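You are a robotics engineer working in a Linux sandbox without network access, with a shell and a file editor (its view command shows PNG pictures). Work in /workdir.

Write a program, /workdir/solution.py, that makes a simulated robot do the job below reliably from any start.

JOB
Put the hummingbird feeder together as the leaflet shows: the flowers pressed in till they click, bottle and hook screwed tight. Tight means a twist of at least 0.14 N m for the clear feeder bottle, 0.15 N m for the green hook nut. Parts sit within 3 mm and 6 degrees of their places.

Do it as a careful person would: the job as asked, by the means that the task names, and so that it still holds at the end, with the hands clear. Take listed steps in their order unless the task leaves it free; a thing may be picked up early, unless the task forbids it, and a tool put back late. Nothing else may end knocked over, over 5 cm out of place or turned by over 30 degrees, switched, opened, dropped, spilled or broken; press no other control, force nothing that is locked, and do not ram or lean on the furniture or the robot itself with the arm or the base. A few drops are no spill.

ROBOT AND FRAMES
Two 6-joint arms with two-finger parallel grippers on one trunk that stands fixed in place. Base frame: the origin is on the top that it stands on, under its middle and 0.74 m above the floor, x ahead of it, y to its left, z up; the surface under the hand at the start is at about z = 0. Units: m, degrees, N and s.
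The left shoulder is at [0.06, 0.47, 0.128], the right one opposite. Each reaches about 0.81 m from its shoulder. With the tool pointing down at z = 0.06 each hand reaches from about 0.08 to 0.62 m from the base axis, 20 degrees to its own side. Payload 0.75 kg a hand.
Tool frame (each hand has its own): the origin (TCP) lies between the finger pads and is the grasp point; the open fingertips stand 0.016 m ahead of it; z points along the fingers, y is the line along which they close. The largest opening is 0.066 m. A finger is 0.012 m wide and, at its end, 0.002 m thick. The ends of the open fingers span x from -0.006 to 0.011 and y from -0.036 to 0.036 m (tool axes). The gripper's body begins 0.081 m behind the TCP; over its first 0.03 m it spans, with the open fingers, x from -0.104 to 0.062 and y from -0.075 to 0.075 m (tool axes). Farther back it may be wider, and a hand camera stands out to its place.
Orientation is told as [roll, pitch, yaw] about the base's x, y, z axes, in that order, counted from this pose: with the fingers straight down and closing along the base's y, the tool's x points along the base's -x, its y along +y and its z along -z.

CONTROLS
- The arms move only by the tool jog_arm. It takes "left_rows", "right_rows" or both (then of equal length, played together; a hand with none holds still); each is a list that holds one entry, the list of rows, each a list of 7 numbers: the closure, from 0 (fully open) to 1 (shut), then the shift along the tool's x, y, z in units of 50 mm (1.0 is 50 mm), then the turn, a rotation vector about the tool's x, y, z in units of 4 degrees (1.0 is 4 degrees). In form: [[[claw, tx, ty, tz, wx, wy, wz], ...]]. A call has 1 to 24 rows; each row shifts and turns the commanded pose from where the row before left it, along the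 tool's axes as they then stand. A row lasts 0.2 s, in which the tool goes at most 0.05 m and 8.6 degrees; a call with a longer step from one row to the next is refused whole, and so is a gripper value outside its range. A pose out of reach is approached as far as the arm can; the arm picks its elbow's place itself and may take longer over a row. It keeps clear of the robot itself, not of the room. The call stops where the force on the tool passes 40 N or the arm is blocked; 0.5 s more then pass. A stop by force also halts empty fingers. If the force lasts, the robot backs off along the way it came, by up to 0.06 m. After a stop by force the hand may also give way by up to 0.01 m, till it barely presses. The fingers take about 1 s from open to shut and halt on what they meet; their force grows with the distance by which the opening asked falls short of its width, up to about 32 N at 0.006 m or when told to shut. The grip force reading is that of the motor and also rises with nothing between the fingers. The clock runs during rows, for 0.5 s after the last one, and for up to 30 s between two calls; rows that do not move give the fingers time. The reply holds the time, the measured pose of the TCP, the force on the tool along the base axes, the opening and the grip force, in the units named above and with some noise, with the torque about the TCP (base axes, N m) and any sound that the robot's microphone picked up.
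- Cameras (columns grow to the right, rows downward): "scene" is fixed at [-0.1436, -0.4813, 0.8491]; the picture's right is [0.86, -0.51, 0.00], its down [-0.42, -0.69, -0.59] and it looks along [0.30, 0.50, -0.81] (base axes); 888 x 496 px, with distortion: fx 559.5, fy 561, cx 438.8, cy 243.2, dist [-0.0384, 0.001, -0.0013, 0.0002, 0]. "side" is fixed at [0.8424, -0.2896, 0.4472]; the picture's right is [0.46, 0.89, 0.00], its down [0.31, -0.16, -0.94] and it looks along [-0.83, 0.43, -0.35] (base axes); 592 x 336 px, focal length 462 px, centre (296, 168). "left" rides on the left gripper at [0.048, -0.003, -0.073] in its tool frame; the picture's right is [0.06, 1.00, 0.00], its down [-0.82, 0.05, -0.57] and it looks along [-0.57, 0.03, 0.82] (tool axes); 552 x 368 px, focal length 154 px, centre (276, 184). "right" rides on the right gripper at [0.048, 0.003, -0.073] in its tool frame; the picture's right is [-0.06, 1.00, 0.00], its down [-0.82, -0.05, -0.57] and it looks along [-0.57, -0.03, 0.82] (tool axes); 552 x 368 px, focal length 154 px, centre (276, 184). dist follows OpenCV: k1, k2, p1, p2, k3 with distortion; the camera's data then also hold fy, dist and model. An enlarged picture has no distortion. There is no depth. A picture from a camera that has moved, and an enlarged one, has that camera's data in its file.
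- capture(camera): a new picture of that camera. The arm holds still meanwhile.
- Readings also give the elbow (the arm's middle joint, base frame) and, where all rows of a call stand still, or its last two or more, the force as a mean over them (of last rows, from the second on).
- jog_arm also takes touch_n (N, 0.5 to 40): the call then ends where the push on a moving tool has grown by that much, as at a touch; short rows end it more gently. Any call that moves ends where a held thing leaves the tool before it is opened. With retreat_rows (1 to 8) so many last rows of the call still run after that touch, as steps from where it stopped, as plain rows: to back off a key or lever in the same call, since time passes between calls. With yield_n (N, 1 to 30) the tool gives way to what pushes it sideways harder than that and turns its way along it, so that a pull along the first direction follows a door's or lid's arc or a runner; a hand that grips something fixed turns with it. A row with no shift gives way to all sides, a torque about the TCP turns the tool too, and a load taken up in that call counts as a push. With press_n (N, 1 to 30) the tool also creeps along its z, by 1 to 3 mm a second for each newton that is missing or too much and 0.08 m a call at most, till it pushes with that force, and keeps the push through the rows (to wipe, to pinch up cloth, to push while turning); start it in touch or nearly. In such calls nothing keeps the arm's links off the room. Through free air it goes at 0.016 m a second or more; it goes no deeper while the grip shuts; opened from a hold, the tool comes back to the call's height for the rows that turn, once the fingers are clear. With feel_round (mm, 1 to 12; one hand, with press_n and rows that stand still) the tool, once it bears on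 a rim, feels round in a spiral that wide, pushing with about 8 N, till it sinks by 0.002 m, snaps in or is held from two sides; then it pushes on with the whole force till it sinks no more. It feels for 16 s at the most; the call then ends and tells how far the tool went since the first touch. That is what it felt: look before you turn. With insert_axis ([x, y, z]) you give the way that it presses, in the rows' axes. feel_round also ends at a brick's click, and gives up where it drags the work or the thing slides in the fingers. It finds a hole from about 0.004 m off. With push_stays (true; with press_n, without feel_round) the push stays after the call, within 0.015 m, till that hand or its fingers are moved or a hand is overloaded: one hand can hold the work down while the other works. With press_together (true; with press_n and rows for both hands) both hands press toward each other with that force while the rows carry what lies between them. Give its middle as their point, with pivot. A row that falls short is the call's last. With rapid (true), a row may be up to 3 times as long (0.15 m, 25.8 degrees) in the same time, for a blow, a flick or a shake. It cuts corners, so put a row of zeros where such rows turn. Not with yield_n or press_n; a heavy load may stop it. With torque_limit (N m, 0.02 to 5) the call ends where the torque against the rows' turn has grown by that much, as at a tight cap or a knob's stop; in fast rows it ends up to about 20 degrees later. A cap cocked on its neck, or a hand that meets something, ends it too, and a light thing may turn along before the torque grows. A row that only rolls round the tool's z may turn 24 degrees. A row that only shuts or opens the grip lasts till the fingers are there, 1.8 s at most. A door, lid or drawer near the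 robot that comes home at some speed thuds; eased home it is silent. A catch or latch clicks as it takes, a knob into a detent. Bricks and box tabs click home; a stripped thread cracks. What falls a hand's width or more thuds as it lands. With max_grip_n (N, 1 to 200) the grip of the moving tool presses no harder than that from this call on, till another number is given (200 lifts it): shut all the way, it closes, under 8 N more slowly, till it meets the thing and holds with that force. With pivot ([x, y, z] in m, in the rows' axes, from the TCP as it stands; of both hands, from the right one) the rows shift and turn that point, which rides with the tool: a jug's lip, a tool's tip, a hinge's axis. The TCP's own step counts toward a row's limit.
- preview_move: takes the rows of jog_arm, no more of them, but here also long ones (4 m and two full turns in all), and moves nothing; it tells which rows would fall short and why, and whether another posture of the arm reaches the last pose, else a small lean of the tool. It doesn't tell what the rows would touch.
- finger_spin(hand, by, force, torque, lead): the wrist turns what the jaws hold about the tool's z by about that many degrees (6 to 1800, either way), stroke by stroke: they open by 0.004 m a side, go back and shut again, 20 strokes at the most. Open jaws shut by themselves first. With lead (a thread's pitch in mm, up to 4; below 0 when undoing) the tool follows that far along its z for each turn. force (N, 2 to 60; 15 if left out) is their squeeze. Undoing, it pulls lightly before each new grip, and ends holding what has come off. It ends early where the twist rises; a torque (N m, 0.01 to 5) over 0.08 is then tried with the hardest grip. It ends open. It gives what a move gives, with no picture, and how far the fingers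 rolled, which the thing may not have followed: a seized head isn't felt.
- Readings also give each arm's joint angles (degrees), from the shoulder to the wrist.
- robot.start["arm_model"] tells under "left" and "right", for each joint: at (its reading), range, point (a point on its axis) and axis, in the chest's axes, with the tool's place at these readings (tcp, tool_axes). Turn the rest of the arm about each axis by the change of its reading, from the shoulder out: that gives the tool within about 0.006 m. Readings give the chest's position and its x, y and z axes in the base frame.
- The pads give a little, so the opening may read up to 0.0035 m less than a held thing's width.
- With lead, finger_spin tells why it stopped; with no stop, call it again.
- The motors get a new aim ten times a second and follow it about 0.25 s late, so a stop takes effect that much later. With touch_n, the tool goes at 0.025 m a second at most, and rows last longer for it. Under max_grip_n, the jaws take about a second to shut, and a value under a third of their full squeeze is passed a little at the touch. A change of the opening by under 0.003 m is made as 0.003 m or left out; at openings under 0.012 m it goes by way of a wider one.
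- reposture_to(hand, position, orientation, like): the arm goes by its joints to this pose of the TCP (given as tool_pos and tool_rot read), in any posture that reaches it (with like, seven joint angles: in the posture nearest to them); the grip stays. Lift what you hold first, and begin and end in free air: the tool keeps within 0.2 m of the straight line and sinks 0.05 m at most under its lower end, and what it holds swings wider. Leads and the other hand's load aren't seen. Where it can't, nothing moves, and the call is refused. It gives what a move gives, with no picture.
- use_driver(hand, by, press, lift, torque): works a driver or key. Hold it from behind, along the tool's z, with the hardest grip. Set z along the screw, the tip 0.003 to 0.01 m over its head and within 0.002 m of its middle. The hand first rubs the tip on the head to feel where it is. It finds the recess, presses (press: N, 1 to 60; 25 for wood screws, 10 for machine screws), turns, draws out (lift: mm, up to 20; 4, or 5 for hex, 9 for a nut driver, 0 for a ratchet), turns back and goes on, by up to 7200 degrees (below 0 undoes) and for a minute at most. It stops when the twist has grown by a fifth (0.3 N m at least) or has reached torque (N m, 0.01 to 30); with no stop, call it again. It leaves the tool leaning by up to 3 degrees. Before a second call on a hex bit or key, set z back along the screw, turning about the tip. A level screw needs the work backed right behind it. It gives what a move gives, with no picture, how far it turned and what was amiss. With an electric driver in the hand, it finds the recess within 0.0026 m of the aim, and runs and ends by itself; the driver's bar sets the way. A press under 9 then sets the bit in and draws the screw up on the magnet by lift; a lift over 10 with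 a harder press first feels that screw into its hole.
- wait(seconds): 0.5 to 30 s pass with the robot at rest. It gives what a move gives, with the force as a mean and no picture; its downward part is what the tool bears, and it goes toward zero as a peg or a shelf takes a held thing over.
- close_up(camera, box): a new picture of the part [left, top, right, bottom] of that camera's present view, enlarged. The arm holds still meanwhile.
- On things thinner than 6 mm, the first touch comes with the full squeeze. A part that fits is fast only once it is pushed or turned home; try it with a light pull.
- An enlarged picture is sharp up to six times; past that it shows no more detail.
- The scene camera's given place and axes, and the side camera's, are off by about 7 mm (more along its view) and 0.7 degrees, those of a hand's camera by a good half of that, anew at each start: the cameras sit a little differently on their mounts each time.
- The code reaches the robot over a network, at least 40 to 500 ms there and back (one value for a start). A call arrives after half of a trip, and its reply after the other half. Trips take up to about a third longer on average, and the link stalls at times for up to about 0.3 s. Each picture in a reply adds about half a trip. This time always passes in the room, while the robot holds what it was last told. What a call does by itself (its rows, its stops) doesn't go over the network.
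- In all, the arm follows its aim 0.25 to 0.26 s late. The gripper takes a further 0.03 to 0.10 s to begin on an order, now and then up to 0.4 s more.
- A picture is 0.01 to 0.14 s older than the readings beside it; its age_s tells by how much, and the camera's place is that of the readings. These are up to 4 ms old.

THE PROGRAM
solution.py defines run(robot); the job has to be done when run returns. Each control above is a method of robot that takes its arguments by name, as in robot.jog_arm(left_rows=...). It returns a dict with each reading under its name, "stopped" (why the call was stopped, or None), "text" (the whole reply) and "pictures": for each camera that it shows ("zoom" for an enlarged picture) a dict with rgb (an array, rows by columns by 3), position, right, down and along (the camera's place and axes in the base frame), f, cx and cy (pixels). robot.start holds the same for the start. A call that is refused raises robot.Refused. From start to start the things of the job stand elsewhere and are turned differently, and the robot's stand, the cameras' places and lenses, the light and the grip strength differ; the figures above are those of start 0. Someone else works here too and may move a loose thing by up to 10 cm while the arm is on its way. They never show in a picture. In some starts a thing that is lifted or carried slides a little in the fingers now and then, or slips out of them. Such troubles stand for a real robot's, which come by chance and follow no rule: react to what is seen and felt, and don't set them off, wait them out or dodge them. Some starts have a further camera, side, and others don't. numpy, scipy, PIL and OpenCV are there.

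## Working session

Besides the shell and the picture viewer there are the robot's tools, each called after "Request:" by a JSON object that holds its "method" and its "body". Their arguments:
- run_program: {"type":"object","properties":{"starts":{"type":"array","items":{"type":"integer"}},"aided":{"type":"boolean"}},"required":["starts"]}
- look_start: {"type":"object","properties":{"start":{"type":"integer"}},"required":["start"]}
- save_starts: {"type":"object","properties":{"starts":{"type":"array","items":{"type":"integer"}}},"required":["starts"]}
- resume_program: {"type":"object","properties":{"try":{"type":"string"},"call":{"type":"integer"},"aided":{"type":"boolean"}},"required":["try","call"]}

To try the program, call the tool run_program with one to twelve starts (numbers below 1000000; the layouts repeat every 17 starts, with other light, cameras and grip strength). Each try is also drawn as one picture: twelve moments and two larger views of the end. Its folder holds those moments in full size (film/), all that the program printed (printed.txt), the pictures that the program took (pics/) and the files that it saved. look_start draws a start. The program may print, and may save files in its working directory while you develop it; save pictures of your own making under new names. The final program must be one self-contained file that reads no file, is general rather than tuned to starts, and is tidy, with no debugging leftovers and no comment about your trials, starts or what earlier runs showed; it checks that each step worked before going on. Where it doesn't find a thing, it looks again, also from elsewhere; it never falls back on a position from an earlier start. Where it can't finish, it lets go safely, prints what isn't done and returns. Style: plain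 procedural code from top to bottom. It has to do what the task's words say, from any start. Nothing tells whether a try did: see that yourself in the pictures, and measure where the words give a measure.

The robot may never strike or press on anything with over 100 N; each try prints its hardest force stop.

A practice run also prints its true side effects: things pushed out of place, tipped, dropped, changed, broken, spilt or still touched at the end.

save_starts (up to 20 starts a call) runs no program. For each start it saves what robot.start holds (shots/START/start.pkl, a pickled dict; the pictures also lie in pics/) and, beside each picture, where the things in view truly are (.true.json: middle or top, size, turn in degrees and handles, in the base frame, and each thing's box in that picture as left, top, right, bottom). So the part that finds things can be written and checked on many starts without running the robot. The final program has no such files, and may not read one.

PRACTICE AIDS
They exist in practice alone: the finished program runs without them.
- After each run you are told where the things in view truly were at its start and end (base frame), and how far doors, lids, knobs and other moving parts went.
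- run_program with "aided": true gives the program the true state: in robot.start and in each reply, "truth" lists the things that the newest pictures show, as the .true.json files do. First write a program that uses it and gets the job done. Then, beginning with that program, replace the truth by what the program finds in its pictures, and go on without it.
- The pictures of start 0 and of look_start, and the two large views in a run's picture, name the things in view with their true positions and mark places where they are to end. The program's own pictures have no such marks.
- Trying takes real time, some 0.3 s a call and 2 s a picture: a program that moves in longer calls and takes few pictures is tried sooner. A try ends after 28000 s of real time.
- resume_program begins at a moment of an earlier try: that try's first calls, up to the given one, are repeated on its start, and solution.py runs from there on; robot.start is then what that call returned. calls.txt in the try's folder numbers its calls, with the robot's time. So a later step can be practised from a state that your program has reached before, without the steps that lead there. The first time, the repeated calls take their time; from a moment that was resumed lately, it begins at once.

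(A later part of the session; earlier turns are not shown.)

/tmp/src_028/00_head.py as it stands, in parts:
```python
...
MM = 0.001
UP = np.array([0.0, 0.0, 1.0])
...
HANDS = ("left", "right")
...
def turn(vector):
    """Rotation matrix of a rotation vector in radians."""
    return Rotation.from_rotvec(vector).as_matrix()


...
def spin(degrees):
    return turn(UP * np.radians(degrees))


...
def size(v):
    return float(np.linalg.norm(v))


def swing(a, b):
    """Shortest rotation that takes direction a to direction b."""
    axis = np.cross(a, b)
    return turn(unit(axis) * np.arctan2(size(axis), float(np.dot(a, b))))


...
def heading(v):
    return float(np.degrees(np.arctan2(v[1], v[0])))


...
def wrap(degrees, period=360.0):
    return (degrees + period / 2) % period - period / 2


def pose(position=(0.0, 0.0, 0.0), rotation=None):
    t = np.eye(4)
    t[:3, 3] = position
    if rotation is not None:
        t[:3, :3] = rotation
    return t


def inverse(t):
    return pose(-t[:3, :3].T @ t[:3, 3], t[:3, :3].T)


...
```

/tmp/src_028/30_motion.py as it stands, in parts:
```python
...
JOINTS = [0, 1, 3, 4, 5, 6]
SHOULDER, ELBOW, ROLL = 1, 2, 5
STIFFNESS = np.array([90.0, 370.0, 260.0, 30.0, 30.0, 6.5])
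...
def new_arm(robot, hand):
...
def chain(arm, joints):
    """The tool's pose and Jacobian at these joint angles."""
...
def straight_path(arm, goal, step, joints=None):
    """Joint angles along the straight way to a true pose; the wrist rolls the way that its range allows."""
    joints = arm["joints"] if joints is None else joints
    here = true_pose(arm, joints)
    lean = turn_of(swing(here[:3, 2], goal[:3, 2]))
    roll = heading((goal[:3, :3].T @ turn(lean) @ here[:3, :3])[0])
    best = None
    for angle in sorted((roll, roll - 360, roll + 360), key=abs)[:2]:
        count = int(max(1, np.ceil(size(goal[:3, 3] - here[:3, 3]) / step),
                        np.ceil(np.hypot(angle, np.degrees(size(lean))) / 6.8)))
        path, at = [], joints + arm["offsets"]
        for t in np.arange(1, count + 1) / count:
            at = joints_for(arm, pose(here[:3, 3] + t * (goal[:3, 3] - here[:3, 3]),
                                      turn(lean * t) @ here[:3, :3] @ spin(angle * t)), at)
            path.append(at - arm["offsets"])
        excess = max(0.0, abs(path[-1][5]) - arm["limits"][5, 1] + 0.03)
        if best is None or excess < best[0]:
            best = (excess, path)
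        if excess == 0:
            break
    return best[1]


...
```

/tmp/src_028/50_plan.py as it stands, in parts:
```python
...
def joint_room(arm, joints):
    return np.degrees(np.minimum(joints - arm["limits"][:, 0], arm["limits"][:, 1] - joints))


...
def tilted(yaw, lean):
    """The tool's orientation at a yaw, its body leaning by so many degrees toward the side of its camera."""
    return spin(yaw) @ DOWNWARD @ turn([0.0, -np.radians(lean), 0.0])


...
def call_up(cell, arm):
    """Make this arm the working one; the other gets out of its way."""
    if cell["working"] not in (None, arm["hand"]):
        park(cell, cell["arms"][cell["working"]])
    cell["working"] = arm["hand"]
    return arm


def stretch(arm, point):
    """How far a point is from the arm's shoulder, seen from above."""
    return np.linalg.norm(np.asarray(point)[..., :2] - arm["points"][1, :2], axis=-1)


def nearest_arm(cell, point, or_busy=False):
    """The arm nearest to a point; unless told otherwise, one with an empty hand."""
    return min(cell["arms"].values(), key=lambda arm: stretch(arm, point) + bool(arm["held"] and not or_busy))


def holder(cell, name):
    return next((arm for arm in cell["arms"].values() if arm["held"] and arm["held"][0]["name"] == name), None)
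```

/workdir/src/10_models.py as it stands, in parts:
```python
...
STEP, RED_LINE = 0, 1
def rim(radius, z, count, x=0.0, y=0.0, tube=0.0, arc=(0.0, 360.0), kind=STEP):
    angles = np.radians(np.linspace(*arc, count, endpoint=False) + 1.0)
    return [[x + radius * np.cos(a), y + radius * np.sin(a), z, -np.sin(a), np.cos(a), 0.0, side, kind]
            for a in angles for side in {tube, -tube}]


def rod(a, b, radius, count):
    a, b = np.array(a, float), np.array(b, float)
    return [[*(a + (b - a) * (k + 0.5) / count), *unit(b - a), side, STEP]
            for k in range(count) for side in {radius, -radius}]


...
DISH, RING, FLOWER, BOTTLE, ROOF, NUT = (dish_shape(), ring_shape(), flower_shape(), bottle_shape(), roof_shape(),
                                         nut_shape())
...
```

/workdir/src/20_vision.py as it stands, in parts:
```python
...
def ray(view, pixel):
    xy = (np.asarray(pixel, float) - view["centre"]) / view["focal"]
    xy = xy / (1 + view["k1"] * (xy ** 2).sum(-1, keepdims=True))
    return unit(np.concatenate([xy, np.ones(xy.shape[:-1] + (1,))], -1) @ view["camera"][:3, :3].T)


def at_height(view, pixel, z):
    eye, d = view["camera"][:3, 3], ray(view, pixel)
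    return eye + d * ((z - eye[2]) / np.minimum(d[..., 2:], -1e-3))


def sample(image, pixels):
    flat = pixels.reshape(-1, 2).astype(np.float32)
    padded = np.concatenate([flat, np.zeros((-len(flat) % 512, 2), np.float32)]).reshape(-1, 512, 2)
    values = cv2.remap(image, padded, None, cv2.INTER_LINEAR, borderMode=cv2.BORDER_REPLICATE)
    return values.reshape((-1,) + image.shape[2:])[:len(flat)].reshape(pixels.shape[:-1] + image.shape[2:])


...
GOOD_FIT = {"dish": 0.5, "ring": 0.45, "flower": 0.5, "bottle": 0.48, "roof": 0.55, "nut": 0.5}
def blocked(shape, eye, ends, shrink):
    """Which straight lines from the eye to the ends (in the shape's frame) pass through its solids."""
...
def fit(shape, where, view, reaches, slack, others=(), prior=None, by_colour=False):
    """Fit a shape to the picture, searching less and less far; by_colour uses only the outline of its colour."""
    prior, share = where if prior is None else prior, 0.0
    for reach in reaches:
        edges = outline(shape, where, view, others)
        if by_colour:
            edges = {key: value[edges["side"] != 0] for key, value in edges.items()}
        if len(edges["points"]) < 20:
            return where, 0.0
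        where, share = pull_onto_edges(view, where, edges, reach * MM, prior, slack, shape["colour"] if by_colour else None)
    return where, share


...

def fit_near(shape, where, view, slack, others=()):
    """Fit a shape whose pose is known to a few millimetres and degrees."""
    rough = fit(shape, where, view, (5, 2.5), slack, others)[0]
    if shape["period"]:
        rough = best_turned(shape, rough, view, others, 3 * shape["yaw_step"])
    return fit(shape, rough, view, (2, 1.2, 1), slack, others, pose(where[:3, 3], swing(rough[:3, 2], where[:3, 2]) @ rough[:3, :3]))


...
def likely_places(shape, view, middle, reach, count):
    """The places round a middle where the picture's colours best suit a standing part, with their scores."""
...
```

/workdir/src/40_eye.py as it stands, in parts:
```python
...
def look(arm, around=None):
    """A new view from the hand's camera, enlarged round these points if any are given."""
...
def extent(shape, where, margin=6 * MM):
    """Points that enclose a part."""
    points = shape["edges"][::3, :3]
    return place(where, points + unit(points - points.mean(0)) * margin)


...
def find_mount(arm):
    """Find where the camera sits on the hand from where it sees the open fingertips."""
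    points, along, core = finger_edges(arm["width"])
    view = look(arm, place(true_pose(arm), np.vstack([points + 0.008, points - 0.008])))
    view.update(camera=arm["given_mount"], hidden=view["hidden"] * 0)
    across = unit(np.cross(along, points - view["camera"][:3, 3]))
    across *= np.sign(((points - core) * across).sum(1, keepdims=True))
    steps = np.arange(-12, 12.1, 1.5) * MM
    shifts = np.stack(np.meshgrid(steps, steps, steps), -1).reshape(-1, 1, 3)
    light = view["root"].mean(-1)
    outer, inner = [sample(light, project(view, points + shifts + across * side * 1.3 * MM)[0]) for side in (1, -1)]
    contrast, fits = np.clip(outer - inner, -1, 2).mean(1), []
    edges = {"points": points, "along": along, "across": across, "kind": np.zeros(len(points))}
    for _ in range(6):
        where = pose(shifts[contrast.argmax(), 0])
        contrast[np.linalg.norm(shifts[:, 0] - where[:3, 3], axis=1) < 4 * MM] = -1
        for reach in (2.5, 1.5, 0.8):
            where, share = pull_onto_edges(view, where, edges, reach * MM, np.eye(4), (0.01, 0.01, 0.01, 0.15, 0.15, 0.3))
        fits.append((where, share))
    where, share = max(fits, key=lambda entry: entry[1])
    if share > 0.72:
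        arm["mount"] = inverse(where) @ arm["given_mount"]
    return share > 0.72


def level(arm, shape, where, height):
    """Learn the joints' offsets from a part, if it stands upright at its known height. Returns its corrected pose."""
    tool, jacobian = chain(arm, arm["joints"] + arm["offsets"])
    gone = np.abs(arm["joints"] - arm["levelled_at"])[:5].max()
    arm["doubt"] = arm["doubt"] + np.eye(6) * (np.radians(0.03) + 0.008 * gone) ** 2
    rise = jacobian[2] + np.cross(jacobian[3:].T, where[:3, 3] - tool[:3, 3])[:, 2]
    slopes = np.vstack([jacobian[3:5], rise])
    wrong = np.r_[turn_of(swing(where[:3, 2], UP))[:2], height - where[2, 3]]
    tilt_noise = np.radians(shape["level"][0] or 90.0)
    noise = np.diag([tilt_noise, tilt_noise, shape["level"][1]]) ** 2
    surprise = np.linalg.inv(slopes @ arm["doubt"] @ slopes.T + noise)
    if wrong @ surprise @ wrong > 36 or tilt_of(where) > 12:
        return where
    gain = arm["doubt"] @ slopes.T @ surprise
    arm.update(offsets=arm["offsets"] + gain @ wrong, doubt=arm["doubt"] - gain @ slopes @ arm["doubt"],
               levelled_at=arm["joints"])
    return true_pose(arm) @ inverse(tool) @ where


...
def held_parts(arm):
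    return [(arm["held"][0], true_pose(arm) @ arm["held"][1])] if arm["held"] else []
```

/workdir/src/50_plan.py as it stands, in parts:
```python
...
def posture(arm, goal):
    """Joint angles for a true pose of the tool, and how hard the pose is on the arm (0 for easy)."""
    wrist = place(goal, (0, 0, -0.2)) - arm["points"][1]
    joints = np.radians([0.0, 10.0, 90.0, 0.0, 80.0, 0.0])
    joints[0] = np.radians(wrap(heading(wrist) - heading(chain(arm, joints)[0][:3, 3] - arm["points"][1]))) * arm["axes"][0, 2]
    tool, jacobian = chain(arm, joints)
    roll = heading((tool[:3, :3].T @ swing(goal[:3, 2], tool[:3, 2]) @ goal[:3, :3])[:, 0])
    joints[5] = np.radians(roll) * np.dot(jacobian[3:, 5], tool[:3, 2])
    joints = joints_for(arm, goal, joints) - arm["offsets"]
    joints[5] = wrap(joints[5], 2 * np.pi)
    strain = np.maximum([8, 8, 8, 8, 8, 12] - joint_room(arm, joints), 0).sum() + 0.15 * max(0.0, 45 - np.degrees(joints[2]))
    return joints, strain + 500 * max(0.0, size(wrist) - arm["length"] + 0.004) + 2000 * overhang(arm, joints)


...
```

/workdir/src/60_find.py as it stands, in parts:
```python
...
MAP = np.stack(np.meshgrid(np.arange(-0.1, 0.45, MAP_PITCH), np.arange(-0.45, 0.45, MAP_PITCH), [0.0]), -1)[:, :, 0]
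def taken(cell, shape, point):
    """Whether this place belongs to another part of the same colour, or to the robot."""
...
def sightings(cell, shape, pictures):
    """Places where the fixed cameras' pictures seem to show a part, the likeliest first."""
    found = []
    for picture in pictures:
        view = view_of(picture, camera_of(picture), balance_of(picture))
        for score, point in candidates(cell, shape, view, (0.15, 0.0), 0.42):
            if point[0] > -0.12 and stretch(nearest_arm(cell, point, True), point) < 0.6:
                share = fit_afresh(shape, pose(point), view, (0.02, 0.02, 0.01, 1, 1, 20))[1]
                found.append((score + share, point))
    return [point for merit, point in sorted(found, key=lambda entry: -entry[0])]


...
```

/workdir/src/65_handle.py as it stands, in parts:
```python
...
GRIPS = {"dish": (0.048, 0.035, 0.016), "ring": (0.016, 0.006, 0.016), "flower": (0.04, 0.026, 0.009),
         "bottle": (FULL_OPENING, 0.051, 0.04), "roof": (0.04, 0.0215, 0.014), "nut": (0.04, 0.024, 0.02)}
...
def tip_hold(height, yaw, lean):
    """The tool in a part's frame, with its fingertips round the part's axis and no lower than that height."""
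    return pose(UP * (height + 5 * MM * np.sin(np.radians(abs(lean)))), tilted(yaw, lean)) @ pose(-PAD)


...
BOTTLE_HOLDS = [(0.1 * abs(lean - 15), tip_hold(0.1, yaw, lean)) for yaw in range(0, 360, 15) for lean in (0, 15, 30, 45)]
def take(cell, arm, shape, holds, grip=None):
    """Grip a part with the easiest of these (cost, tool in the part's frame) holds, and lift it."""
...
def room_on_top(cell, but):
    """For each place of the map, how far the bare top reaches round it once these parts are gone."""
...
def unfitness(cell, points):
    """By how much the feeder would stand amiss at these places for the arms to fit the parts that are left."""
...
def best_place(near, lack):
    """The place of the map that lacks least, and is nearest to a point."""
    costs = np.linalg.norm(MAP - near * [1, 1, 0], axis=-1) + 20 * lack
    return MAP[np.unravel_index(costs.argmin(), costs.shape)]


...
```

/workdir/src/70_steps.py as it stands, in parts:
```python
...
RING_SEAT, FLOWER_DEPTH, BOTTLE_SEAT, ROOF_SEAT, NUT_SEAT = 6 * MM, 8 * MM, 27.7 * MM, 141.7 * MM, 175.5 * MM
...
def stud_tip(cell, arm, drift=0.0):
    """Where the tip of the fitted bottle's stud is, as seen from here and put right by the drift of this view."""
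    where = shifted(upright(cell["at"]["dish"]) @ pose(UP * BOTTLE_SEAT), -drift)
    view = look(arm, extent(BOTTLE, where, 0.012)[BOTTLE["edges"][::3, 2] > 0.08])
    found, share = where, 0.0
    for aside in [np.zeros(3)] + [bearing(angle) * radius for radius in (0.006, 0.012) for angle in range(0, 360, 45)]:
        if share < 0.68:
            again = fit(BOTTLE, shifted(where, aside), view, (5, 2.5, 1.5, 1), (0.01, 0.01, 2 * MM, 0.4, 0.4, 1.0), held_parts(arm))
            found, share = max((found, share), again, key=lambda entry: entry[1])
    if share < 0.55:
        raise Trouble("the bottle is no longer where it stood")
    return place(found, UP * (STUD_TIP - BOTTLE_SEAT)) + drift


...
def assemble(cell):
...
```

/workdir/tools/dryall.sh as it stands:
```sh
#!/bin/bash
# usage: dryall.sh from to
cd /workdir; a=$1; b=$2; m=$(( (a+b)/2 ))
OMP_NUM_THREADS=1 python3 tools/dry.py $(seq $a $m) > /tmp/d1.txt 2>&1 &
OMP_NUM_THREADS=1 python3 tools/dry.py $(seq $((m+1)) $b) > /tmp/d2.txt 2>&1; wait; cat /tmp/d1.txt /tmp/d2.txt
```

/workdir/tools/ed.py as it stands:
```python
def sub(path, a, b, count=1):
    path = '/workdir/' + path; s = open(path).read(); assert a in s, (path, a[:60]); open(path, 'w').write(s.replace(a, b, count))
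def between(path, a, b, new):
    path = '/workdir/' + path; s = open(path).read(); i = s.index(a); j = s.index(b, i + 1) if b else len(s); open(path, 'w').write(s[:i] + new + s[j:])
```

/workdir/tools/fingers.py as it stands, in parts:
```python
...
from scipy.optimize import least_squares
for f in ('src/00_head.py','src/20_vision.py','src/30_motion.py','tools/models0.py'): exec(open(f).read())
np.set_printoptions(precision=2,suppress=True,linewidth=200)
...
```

```bash
cd /workdir && python3 - <<'EOF'
exec(open('tools/ed.py').read())
between('src/20_vision.py','def at_height(','def sample(','')
sub('src/30_motion.py','SHOULDER, ELBOW, ROLL = 1, 2, 5','SHOULDER, ROLL = 1, 5')
sub('src/30_motion.py','''    roll = heading((goal[:3, :3].T @ turn(lean) @ here[:3, :3])[0])''','''    rolled = heading((goal[:3, :3].T @ turn(lean) @ here[:3, :3])[0])''')
sub('src/30_motion.py','sorted((roll, roll - 360, roll + 360), key=abs)','sorted((rolled, rolled - 360, rolled + 360), key=abs)')
sub('src/40_eye.py','    rise = jacobian[2] +','    lifting = jacobian[2] +')
sub('src/40_eye.py','np.vstack([jacobian[3:5], rise])','np.vstack([jacobian[3:5], lifting])')
sub('src/50_plan.py','    roll = heading((tool[:3, :3].T','    rolled = heading((tool[:3, :3].T')
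sub('src/50_plan.py','np.radians(roll) * np.dot','np.radians(rolled) * np.dot')
sub('src/60_find.py','for merit, point in sorted(found','for _, point in sorted(found')
EOF
grep -n 'ray(' src/*.py; awk 'length>120 {print FILENAME":"FNR": "$0}' src/*.py
```

```text
src/00_head.py:6:UP = np.array([0.0, 0.0, 1.0])
src/00_head.py:69:    return np.asarray(points, float) @ t[:3, :3].T + t[:3, 3]
src/10_models.py:18:    a, b = np.array(a, float), np.array(b, float)
src/10_models.py:24:    return {"name": name, "edges": np.array(edges, float) * [MM, MM, MM, 1, 1, 1, MM, 1],
src/10_models.py:25:            "solids": np.array(solids, float) * MM, "marks": marks, "colour": marks[0][0], **facts}
src/10_models.py:96:        edges, solids = edges[:0], solids + np.array([0, 0, -5, 1, 1.7, -1.1]) * MM
src/10_models.py:106:SOCKETS = np.array([bearing(45 + 90 * k) * 39 + UP * 35 for k in range(4)]) * MM
src/20_vision.py:5:    axes = np.array([picture["right"], picture["down"], picture["along"]], float).T
src/20_vision.py:13:            "focal": np.array([picture["f"], picture.get("fy", picture["f"])]),
src/20_vision.py:14:            "centre": np.array([picture["cx"], picture["cy"]]) - 0.5, "hidden": np.zeros(rgb.shape[:2], np.float32),
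src/20_vision.py:24:    gains = np.array([0.63, 1.0, 1.11]) / np.median(table / table[:, 1:2], axis=0)
src/20_vision.py:36:def ray(view, pixel):
src/20_vision.py:37:    xy = (np.asarray(pixel, float) - view["centre"]) / view["focal"]
src/30_motion.py:6:STIFFNESS = np.array([90.0, 370.0, 260.0, 30.0, 30.0, 6.5])
src/30_motion.py:21:    chest = pose(start["chest position"], Rotation.from_matrix(np.array(start["chest axes"]).T).as_matrix())
src/30_motion.py:23:           "zero": np.radians(np.array(model["at"])[JOINTS]),
src/30_motion.py:24:           "limits": np.radians(np.array(model["range"])[JOINTS]),
src/30_motion.py:25:           "axes": unit(np.array(model["axis"])[JOINTS]) @ chest[:3, :3].T,
src/30_motion.py:26:           "points": place(chest, np.array(model["point"])[JOINTS]),
src/30_motion.py:27:           "tool": chest @ pose(model["tcp"], Rotation.from_matrix(np.array(model["tool_axes"]).T).as_matrix()),
src/30_motion.py:46:    return t, np.vstack([np.cross(axes, t[:3, 3] - np.array(points)).T, np.array(axes).T])
src/30_motion.py:63:    arm["joints"] = joints_for(arm, arm["read"], np.radians(np.array(reply[hand + "_joint angles"])[JOINTS]))
src/30_motion.py:64:    arm["force"] = np.array(reply.get(hand + "_mean force", reply[hand + "_ft_force"]))
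src/30_motion.py:65:    arm["moment"] = np.array(reply[hand + "_moment"])
src/30_motion.py:239:        lever = here[:3, :3] @ np.array(point)
src/30_motion.py:246:        weights = 1 / np.array([flat, flat, tall] + [np.radians(tilt)] * 3)
src/30_motion.py:250:            used = np.array([pattern >> k & 1 for k in range(6)], bool)
src/40_eye.py:6:    end = np.array([(-1.7, 0, 16), (8.5, 0, 16), (8.5, 1.4, 16), (17, 21.6, -29), (-17.5, 4, -29), (-17.5, 22, -29)])
src/40_eye.py:7:    root = np.array([(17, 20, -28), (17, 55, -33), (17, 55, -55), (-17.5, 3, -29), (-17.5, 1, -68), (-40, 60, -50)])
src/40_eye.py:30:    whole = np.array(wide["rgb"].shape[1::-1], float)
src/40_eye.py:48:            a, b = [(np.array(p) * MM + [0, width / 2, 0]) * [1, side, 1] for p in (a, b)]
src/40_eye.py:49:            rows += [np.r_[a + (b - a) * t, unit(b - a), np.array([0.003, side * (width / 2 + 0.005), 0.0])]
src/40_eye.py:51:    return np.split(np.array(rows), 3, axis=1)
src/50_plan.py:6:PAD = np.array([3.4 * MM, 0.0, TIP])
src/50_plan.py:22:    half_hand = np.array(finger + rail, float)
src/50_plan.py:44:    return np.array(rows, float)
src/50_plan.py:191:    return np.linalg.norm(np.asarray(point)[..., :2] - arm["points"][1, :2], axis=-1)
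src/60_find.py:131:            points = [np.array(point) for point in SWEEP] * (cell["failures"] > 0)
src/10_models.py:30:              + rim(14.65, 40, 50) + rim(18, 26, 40) + rod((0, 0, 6), (0, 0, 23), 54, 6) + rod((0, 0, 26), (0, 0, 40), 18, 5))
src/10_models.py:33:         edges += rim(7.5, 35, 24, x, y) + rim(4.7, 35, 20, x, y) + rim(7.5, 26, 20, x, y) + rod((x, y, 26), (x, y, 35), 7.5, 3)
src/10_models.py:40:     edges = rim(58.6, 14, 100) + rim(55.7, 14, 100) + rim(58.6, 0, 100) + rim(55.7, 0, 100) + rim(79, 3.1, 100, tube=3.0)
src/10_models.py:49:     edges = rim(4.0, 18.4, 24) + rim(1.85, 18.4, 12) + rim(4.5, 17.2, 24) + rim(3, 0, 16) + rod((0, 0, 1), (0, 0, 8), 4, 7)
src/10_models.py:54:         edges += rim(5.77, 16.5, 18, x, y, arc=arc) + rim(5.77, 8.5, 18, x, y, arc=arc) + rod((x, y, 8), (x, y, 15), 5.77, 4)
src/10_models.py:83:         edges += [[10.8 * np.cos(a), 0, 38 + 10.8 * np.sin(a), -np.sin(a), 0, np.cos(a), side, STEP] for side in (2.3, -2.3)]
src/20_vision.py:113:     solid = [blocked(shape, eye, points + sight * 0.3 + across * side * MM * (1 + 0.3 / size(eye)), 0.0) for side in (1, -1)]
src/20_vision.py:184:         where, share = pull_onto_edges(view, where, edges, reach * MM, prior, slack, shape["colour"] if by_colour else None)
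src/20_vision.py:210:     return fit(shape, rough, view, (2, 1.2, 1), slack, others, pose(where[:3, 3], swing(rough[:3, 2], where[:3, 2]) @ rough[:3, :3]))
src/20_vision.py:223:     return fit(shape, rough, view, (3, 1.5, 1), slack, others, pose(where[:3, 3], swing(rough[:3, 2], where[:3, 2]) @ rough[:3, :3]))
src/20_vision.py:253:     rough = sorted((fit(shape, start, view, reaches, slack, by_colour=True) for start in starts), key=lambda entry: -entry[1])
src/40_eye.py:71:             where, share = pull_onto_edges(view, where, edges, reach * MM, np.eye(4), (0.01, 0.01, 0.01, 0.15, 0.15, 0.3))
src/50_plan.py:17:     finger = [(0.5, half + 1, 15, 1.5, 2), (6.5, half + 1, 15, 1.5, 2), (2, half + 3, 4, 6, 3), (1, half + 7, -10, 11, 5),
src/50_plan.py:74:     joints[0] = np.radians(wrap(heading(wrist) - heading(chain(arm, joints)[0][:3, 3] - arm["points"][1]))) * arm["axes"][0, 2]
src/50_plan.py:80:     strain = np.maximum([8, 8, 8, 8, 8, 12] - joint_room(arm, joints), 0).sum() + 0.15 * max(0.0, 45 - np.degrees(joints[2]))
src/50_plan.py:85:     """Of (cost, tool pose) choices, the index of the one with most room that the arm reaches well, also that much higher."""
src/60_find.py:24:     return [(score, point) for look_of_it in looks for score, point in likely_places(look_of_it, view, middle, reach, count)
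src/60_find.py:25:             if score > 0.33 and cell["span"][0] - 0.04 < point[0] < cell["span"][1] + 0.04 and not taken(cell, shape, point)]
src/60_find.py:71:     choices = [(0.1 * abs(lean - best_lean) + 40 * abs(aside), pose(point, tilted(yaw, lean)) @ pose((-0.01, aside, -distance)))
src/60_find.py:90:         if share < GOOD_FIT[shape["name"]] - 0.1 * (not nearer) or not -0.01 < middle[2] < 0.07 or taken(cell, shape, middle):
src/60_find.py:159:     """Fit the held part in a view; it may have slid down and swivelled between the fingers. Returns whether it is there."""
src/60_find.py:191:     """Look for a part about that seat on the feeder, and again from a bit higher. Returns its pose in the dish's frame."""
src/65_handle.py:26: BOTTLE_HOLDS = [(0.1 * abs(lean - 15), tip_hold(0.1, yaw, lean)) for yaw in range(0, 360, 15) for lean in (0, 15, 30, 45)]
src/65_handle.py:80:     choices = [(0.0, pose(point - UP * foot(shape, resting), spin(yaw)) @ resting @ inverse(hold)) for yaw in range(0, 360, 15)]
src/65_handle.py:135:     """Carry the held part to the easiest of these (cost, seat) choices, and stop that far above it. Returns the seat."""
src/65_handle.py:233:             lacks.append(stretch(holder(cell, name) or nearest_arm(cell, cell["at"][name][:3, 3], True), points) - reach)
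src/65_handle.py:294:     point = best_place(stood, np.maximum(unfitness(cell, MAP) + 0.012, 0) + np.maximum(0.092 - room_on_top(cell, gone), 0))
src/65_handle.py:302:         holds = [(0.1 * lean, tip_hold(NUT_SEAT + 2.5 * MM, yaw, lean)) for yaw in range(0, 360, 30) for lean in (0, 20)]
src/65_handle.py:305:         take(cell, arm, cell["feeder"], [(cost, pose(UP * BOTTLE_SEAT) @ hold) for cost, hold in BOTTLE_HOLDS], GRIPS["bottle"])
src/65_handle.py:323:     """Find a part and take it, unless a hand holds it already, with room made to fit it. Returns the arm that has it."""
src/70_steps.py:135:             again = fit(BOTTLE, shifted(where, aside), view, (5, 2.5, 1.5, 1), (0.01, 0.01, 2 * MM, 0.4, 0.4, 1.0), held_parts(arm))
src/70_steps.py:174:     take(cell, call_up(cell, arm), ROOF, [(0.0, tip_hold(22.5 * MM, yaw, rehearsal["lean"])) for yaw in range(0, 360, 20)])
src/70_steps.py:206:         found, share = fit(ROOF, where, look(arm, extent(ROOF, where)), (6, 3, 1.5, 1), (5 * MM, 5 * MM, 5 * MM, 4, 4, 1))
src/70_steps.py:350:     assemble({"robot": robot, "arms": {hand: new_arm(robot, hand) for hand in HANDS}, "working": None, "surveyed": False,
```

```bash
cd /workdir && cp -r src /tmp/src_pre_tidy && grep -n '\bray(' src/*.py tools/*.py | head; python3 - <<'EOF'
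exec(open('tools/ed.py').read())
between('src/20_vision.py','def ray(','def sample(','')
M='src/10_models.py'
sub(M,'''             + rim(14.65, 40, 50) + rim(18, 26, 40) + rod((0, 0, 6), (0, 0, 23), 54, 6) + rod((0, 0, 26), (0, 0, 40), 18, 5))''',
'''             + rim(14.65, 40, 50) + rim(18, 26, 40)
             + rod((0, 0, 6), (0, 0, 23), 54, 6) + rod((0, 0, 26), (0, 0, 40), 18, 5))''')
sub(M,'''        edges += rim(7.5, 35, 24, x, y) + rim(4.7, 35, 20, x, y) + rim(7.5, 26, 20, x, y) + rod((x, y, 26), (x, y, 35), 7.5, 3)''',
'''        edges += rim(7.5, 35, 24, x, y) + rim(4.7, 35, 20, x, y) + rim(7.5, 26, 20, x, y)
        edges += rod((x, y, 26), (x, y, 35), 7.5, 3)''')
sub(M,'''    edges = rim(58.6, 14, 100) + rim(55.7, 14, 100) + rim(58.6, 0, 100) + rim(55.7, 0, 100) + rim(79, 3.1, 100, tube=3.0)''',
'''    edges = (rim(58.6, 14, 100) + rim(55.7, 14, 100) + rim(58.6, 0, 100) + rim(55.7, 0, 100)
             + rim(79, 3.1, 100, tube=3.0))''')
sub(M,'''    edges = rim(4.0, 18.4, 24) + rim(1.85, 18.4, 12) + rim(4.5, 17.2, 24) + rim(3, 0, 16) + rod((0, 0, 1), (0, 0, 8), 4, 7)''',
'''    edges = (rim(4.0, 18.4, 24) + rim(1.85, 18.4, 12) + rim(4.5, 17.2, 24) + rim(3, 0, 16)
             + rod((0, 0, 1), (0, 0, 8), 4, 7))''')
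sub(M,'''        edges += rim(5.77, 16.5, 18, x, y, arc=arc) + rim(5.77, 8.5, 18, x, y, arc=arc) + rod((x, y, 8), (x, y, 15), 5.77, 4)''',
'''        edges += rim(5.77, 16.5, 18, x, y, arc=arc) + rim(5.77, 8.5, 18, x, y, arc=arc)
        edges += rod((x, y, 8), (x, y, 15), 5.77, 4)''')
sub(M,'''        edges += [[10.8 * np.cos(a), 0, 38 + 10.8 * np.sin(a), -np.sin(a), 0, np.cos(a), side, STEP] for side in (2.3, -2.3)]''',
'''        edges += [[10.8 * np.cos(a), 0, 38 + 10.8 * np.sin(a), -np.sin(a), 0, np.cos(a), side, STEP]
                  for side in (2.3, -2.3)]''')
V='src/20_vision.py'
sub(V,'''    solid = [blocked(shape, eye, points + sight * 0.3 + across * side * MM * (1 + 0.3 / size(eye)), 0.0) for side in (1, -1)]''',
'''    solid = [blocked(shape, eye, points + sight * 0.3 + across * side * MM * (1 + 0.3 / size(eye)), 0.0)
             for side in (1, -1)]''')
sub(V,'''    prior, share = where if prior is None else prior, 0.0
''','''    prior, share = where if prior is None else prior, 0.0
    tint = shape["colour"] if by_colour else None
''')
sub(V,'''prior, slack, shape["colour"] if by_colour else None)''','''prior, slack, tint)''')
sub(V,'''def fit_near(shape,''','''def with_yaw_of(where, other):
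    """A pose turned about its own axis to match another's."""
    return pose(where[:3, 3], swing(other[:3, 2], where[:3, 2]) @ other[:3, :3])


def fit_near(shape,''')
sub(V,'''(2, 1.2, 1), slack, others, pose(where[:3, 3], swing(rough[:3, 2], where[:3, 2]) @ rough[:3, :3]))''','''(2, 1.2, 1), slack, others, with_yaw_of(where, rough))''')
sub(V,'''(3, 1.5, 1), slack, others, pose(where[:3, 3], swing(rough[:3, 2], where[:3, 2]) @ rough[:3, :3]))''','''(3, 1.5, 1), slack, others, with_yaw_of(where, rough))''')
sub(V,'''    rough = sorted((fit(shape, start, view, reaches, slack, by_colour=True) for start in starts), key=lambda entry: -entry[1])
''','''    rough = [fit(shape, start, view, reaches, slack, by_colour=True) for start in starts]
    rough.sort(key=lambda entry: -entry[1])
''')
E='src/40_eye.py'
sub(E,'''    for _ in range(6):
        where = pose(shifts[contrast''','''    slack = (0.01, 0.01, 0.01, 0.15, 0.15, 0.3)
    for _ in range(6):
        where = pose(shifts[contrast''')
sub(E,'''np.eye(4), (0.01, 0.01, 0.01, 0.15, 0.15, 0.3))''','''np.eye(4), slack)''')
P='src/50_plan.py'
sub(P,'''    finger = [(0.5, half + 1, 15, 1.5, 2), (6.5, half + 1, 15, 1.5, 2), (2, half + 3, 4, 6, 3), (1, half + 7, -10, 11, 5),
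              (0, half + 12, -28, 16, 8), (0, half + 22, -52, 21, 10)]''','''    finger = [(0.5, half + 1, 15, 1.5, 2), (6.5, half + 1, 15, 1.5, 2), (2, half + 3, 4, 6, 3),
              (1, half + 7, -10, 11, 5), (0, half + 12, -28, 16, 8), (0, half + 22, -52, 21, 10)]''')
sub(P,'''    joints[0] = np.radians(wrap(heading(wrist) - heading(chain(arm, joints)[0][:3, 3] - arm["points"][1]))) * arm["axes"][0, 2]''',
'''    facing = heading(chain(arm, joints)[0][:3, 3] - arm["points"][1])
    joints[0] = np.radians(wrap(heading(wrist) - facing)) * arm["axes"][0, 2]''')
sub(P,'''    strain = np.maximum([8, 8, 8, 8, 8, 12] - joint_room(arm, joints), 0).sum() + 0.15 * max(0.0, 45 - np.degrees(joints[2]))
''','''    strain = np.maximum([8, 8, 8, 8, 8, 12] - joint_room(arm, joints), 0).sum()
    strain += 0.15 * max(0.0, 45 - np.degrees(joints[2]))
''')
sub(P,'''"""Of (cost, tool pose) choices, the index of the one with most room that the arm reaches well, also that much higher."""''','''"""The index of the (cost, tool pose) choice with most room that the arm reaches well, also when lifted."""''')
F='src/60_find.py'
sub(F,'''    return [(score, point) for look_of_it in looks for score, point in likely_places(look_of_it, view, middle, reach, count)
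            if score > 0.33 and cell["span"][0] - 0.04 < point[0] < cell["span"][1] + 0.04 and not taken(cell, shape, point)]''',
'''    back, front = cell["span"][0] - 0.04, cell["span"][1] + 0.04
    return [(score, point) for one in looks for score, point in likely_places(one, view, middle, reach, count)
            if score > 0.33 and back < point[0] < front and not taken(cell, shape, point)]''')
sub(F,'''    choices = [(0.1 * abs(lean - best_lean) + 40 * abs(aside), pose(point, tilted(yaw, lean)) @ pose((-0.01, aside, -distance)))
''','''    choices = [(0.1 * abs(lean - best_lean) + 40 * abs(aside),
                pose(point, tilted(yaw, lean)) @ pose((-0.01, aside, -distance)))
''')
sub(F,'''        if share < GOOD_FIT[shape["name"]] - 0.1 * (not nearer) or not -0.01 < middle[2] < 0.07 or taken(cell, shape, middle):''',
'''        poor = share < GOOD_FIT[shape["name"]] - 0.1 * (not nearer)
        if poor or not -0.01 < middle[2] < 0.07 or taken(cell, shape, middle):''')
sub(F,'''"""Fit the held part in a view; it may have slid down and swivelled between the fingers. Returns whether it is there."""''','''"""Fit the held part in a view; it may have slid and swivelled in the fingers. Returns whether it is there."""''')
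sub(F,'''"""Look for a part about that seat on the feeder, and again from a bit higher. Returns its pose in the dish's frame."""''','''"""Look for a part about that seat, also from a bit higher. Returns its pose in the dish's frame, or None."""''')
H='src/65_handle.py'
sub(H,'''BOTTLE_HOLDS = [(0.1 * abs(lean - 15), tip_hold(0.1, yaw, lean)) for yaw in range(0, 360, 15) for lean in (0, 15, 30, 45)]''',
'''BOTTLE_HOLDS = [(0.1 * abs(lean - 15), tip_hold(0.1, yaw, lean))
                for yaw in range(0, 360, 15) for lean in (0, 15, 30, 45)]''')
sub(H,'''spin(yaw)) @ resting @ inverse(hold)) for yaw in range(0, 360, 15)]''','''spin(yaw)) @ resting @ inverse(hold))
               for yaw in range(0, 360, 15)]''')
sub(H,'''"""Carry the held part to the easiest of these (cost, seat) choices, and stop that far above it. Returns the seat."""''','''"""Carry the held part to that height over the easiest of these (cost, seat) choices. Returns the seat."""''')
sub(H,'''            lacks.append(stretch(holder(cell, name) or nearest_arm(cell, cell["at"][name][:3, 3], True), points) - reach)''',
'''            arm = holder(cell, name) or nearest_arm(cell, cell["at"][name][:3, 3], True)
            lacks.append(stretch(arm, points) - reach)''')
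sub(H,'''    point = best_place(stood, np.maximum(unfitness(cell, MAP) + 0.012, 0) + np.maximum(0.092 - room_on_top(cell, gone), 0))''',
'''    lack = np.maximum(unfitness(cell, MAP) + 0.012, 0) + np.maximum(0.092 - room_on_top(cell, gone), 0)
    point = best_place(stood, lack)''')
sub(H,'''tip_hold(NUT_SEAT + 2.5 * MM, yaw, lean)) for yaw in range(0, 360, 30) for lean in (0, 20)]''','''tip_hold(NUT_SEAT + 2.5 * MM, yaw, lean))
                 for yaw in range(0, 360, 30) for lean in (0, 20)]''')
sub(H,'''        take(cell, arm, cell["feeder"], [(cost, pose(UP * BOTTLE_SEAT) @ hold) for cost, hold in BOTTLE_HOLDS], GRIPS["bottle"])''',
'''        holds = [(cost, pose(UP * BOTTLE_SEAT) @ hold) for cost, hold in BOTTLE_HOLDS]
        take(cell, arm, cell["feeder"], holds, GRIPS["bottle"])''')
sub(H,'''"""Find a part and take it, unless a hand holds it already, with room made to fit it. Returns the arm that has it."""''','''"""Find a part and take it, unless a hand holds it already, and make room to fit it. Returns its arm."""''')
S='src/70_steps.py'
sub(S,'''    found, share = where, 0.0
''','''    found, share, slack = where, 0.0, (0.01, 0.01, 2 * MM, 0.4, 0.4, 1.0)
''')
sub(S,'''(5, 2.5, 1.5, 1), (0.01, 0.01, 2 * MM, 0.4, 0.4, 1.0), held_parts(arm))''','''(5, 2.5, 1.5, 1), slack, held_parts(arm))''')
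sub(S,'''    take(cell, call_up(cell, arm), ROOF, [(0.0, tip_hold(22.5 * MM, yaw, rehearsal["lean"])) for yaw in range(0, 360, 20)])''',
'''    holds = [(0.0, tip_hold(22.5 * MM, yaw, rehearsal["lean"])) for yaw in range(0, 360, 20)]
    take(cell, call_up(cell, arm), ROOF, holds)''')
sub(S,'''        found, share = fit(ROOF, where, look(arm, extent(ROOF, where)), (6, 3, 1.5, 1), (5 * MM, 5 * MM, 5 * MM, 4, 4, 1))''',
'''        view = look(arm, extent(ROOF, where))
        found, share = fit(ROOF, where, view, (6, 3, 1.5, 1), (5 * MM, 5 * MM, 5 * MM, 4, 4, 1))''')
sub(S,'''    assemble({"robot": robot, "arms": {hand: new_arm(robot, hand) for hand in HANDS}, "working": None, "surveyed": False,
              "at": {}, "fitted": [], "loose": None, "seat": None, "failures": 0, "feeder": DISH, "span": (-0.5, 0.8),
              "bare": np.zeros(MAP.shape[:2], bool)})''','''    assemble({"robot": robot, "arms": {hand: new_arm(robot, hand) for hand in HANDS}, "working": None,
              "surveyed": False, "at": {}, "span": (-0.5, 0.8), "bare": np.zeros(MAP.shape[:2], bool),
              "feeder": DISH, "fitted": [], "loose": None, "seat": None, "failures": 0})''')
EOF
awk 'length>120 {print FILENAME":"FNR": "$0}' src/*.py; tools/build.sh tools/debug.py; timeout 500 tools/dryall.sh 0 5 | cut -c1-200 | tail -20
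```

```text
src/20_vision.py:36:def ray(view, pixel):
built 2106
              "feeder": DISH, "fitted": [], "loose": None, "seat": None, "failures": 0})
              ^^^^^^^^^^^^^^^^^^^^^^^^^^^^^^^^^^^^^^^^^^^^^^^^^^^^^^^^^^^^^^^^^^^^^^^^^^
  File "/workdir/tools/dry.py", line 69, in assemble
    def assemble(cell): W['cell']=cell; _assemble(cell)
                                        ~~~~~~~~~^^^^^^
  File "/workdir/src/70_steps.py", line 340, in assemble
    worked = (cell["failures"] == 0 or succeeds(recover, cell, name)) and succeeds(step, cell)
                                                                          ~~~~~~~~^^^^^^^^^^^^
  File "/workdir/src/70_steps.py", line 330, in succeeds
    action(cell, *details)
    ~~~~~~^^^^^^^^^^^^^^^^
  File "/workdir/tools/dry.py", line 64, in g
    def g(cell): W['step']=n; return f(cell)
                                     ~^^^^^^
  File "/workdir/src/70_steps.py", line 204, in put_roof
    lower_roof(cell)
    ~~~~~~~~~~^^^^^^
  File "/workdir/src/70_steps.py", line 178, in lower_roof
    tip = stud_tip(cell, arm, rehearsal["drift"])
TypeError: stud_tip() takes 2 positional arguments but 3 were given
```

```bash
cd /workdir && grep -n 'stud_tip' tools/dry.py; sed -i 's/def stud_tip(cell, *arm)/def stud_tip(cell,arm,drift=0.0)/' tools/dry.py; timeout 550 tools/dryall.sh 0 5 | cut -c1-200 | tail -20
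```

```text
56:def stud_tip(cell,arm):
0 nut:r0 ->[ 160 -165] rin:l0 flo:r0 flo:r0 flo:r20 flo:r10 bot:r16 roo:l0 nut:r0  rows 1039 3s {}
1 rin:l0 flo:r0 flo:r0 flo:r10 flo:r20 bot:r30 roo:l24 nut:r0  rows 912 4s {}
2 nut:r0 ->[ 135 -155] dis:l0 ->[145  20] rin:l0 flo:r0 flo:r10 flo:r10 flo:r0 bot:r30 roo:l0 nut:r0  rows 1126 4s {}
3 dis:l0 ->[155  20] nut:r0 ->[ 215 -145] rin:l0 flo:r0 flo:r10 flo:r20 flo:r0 bot:r30 roo:l0 nut:r0  rows 1203 4s {}
4 dis:l0 ->[155  20] nut:r0 ->[ 145 -155] rin:l0 flo:r0 flo:r0 flo:r10 flo:r10 bot:r30 roo:l0 nut:r0  rows 1176 4s {}
5 nut:r20 ->[ 280 -115] rin:l0 flo:r0 flo:r0 flo:r10 flo:r10 bot:r45 roo:l0 nut:r0  rows 1122 4s {}
```

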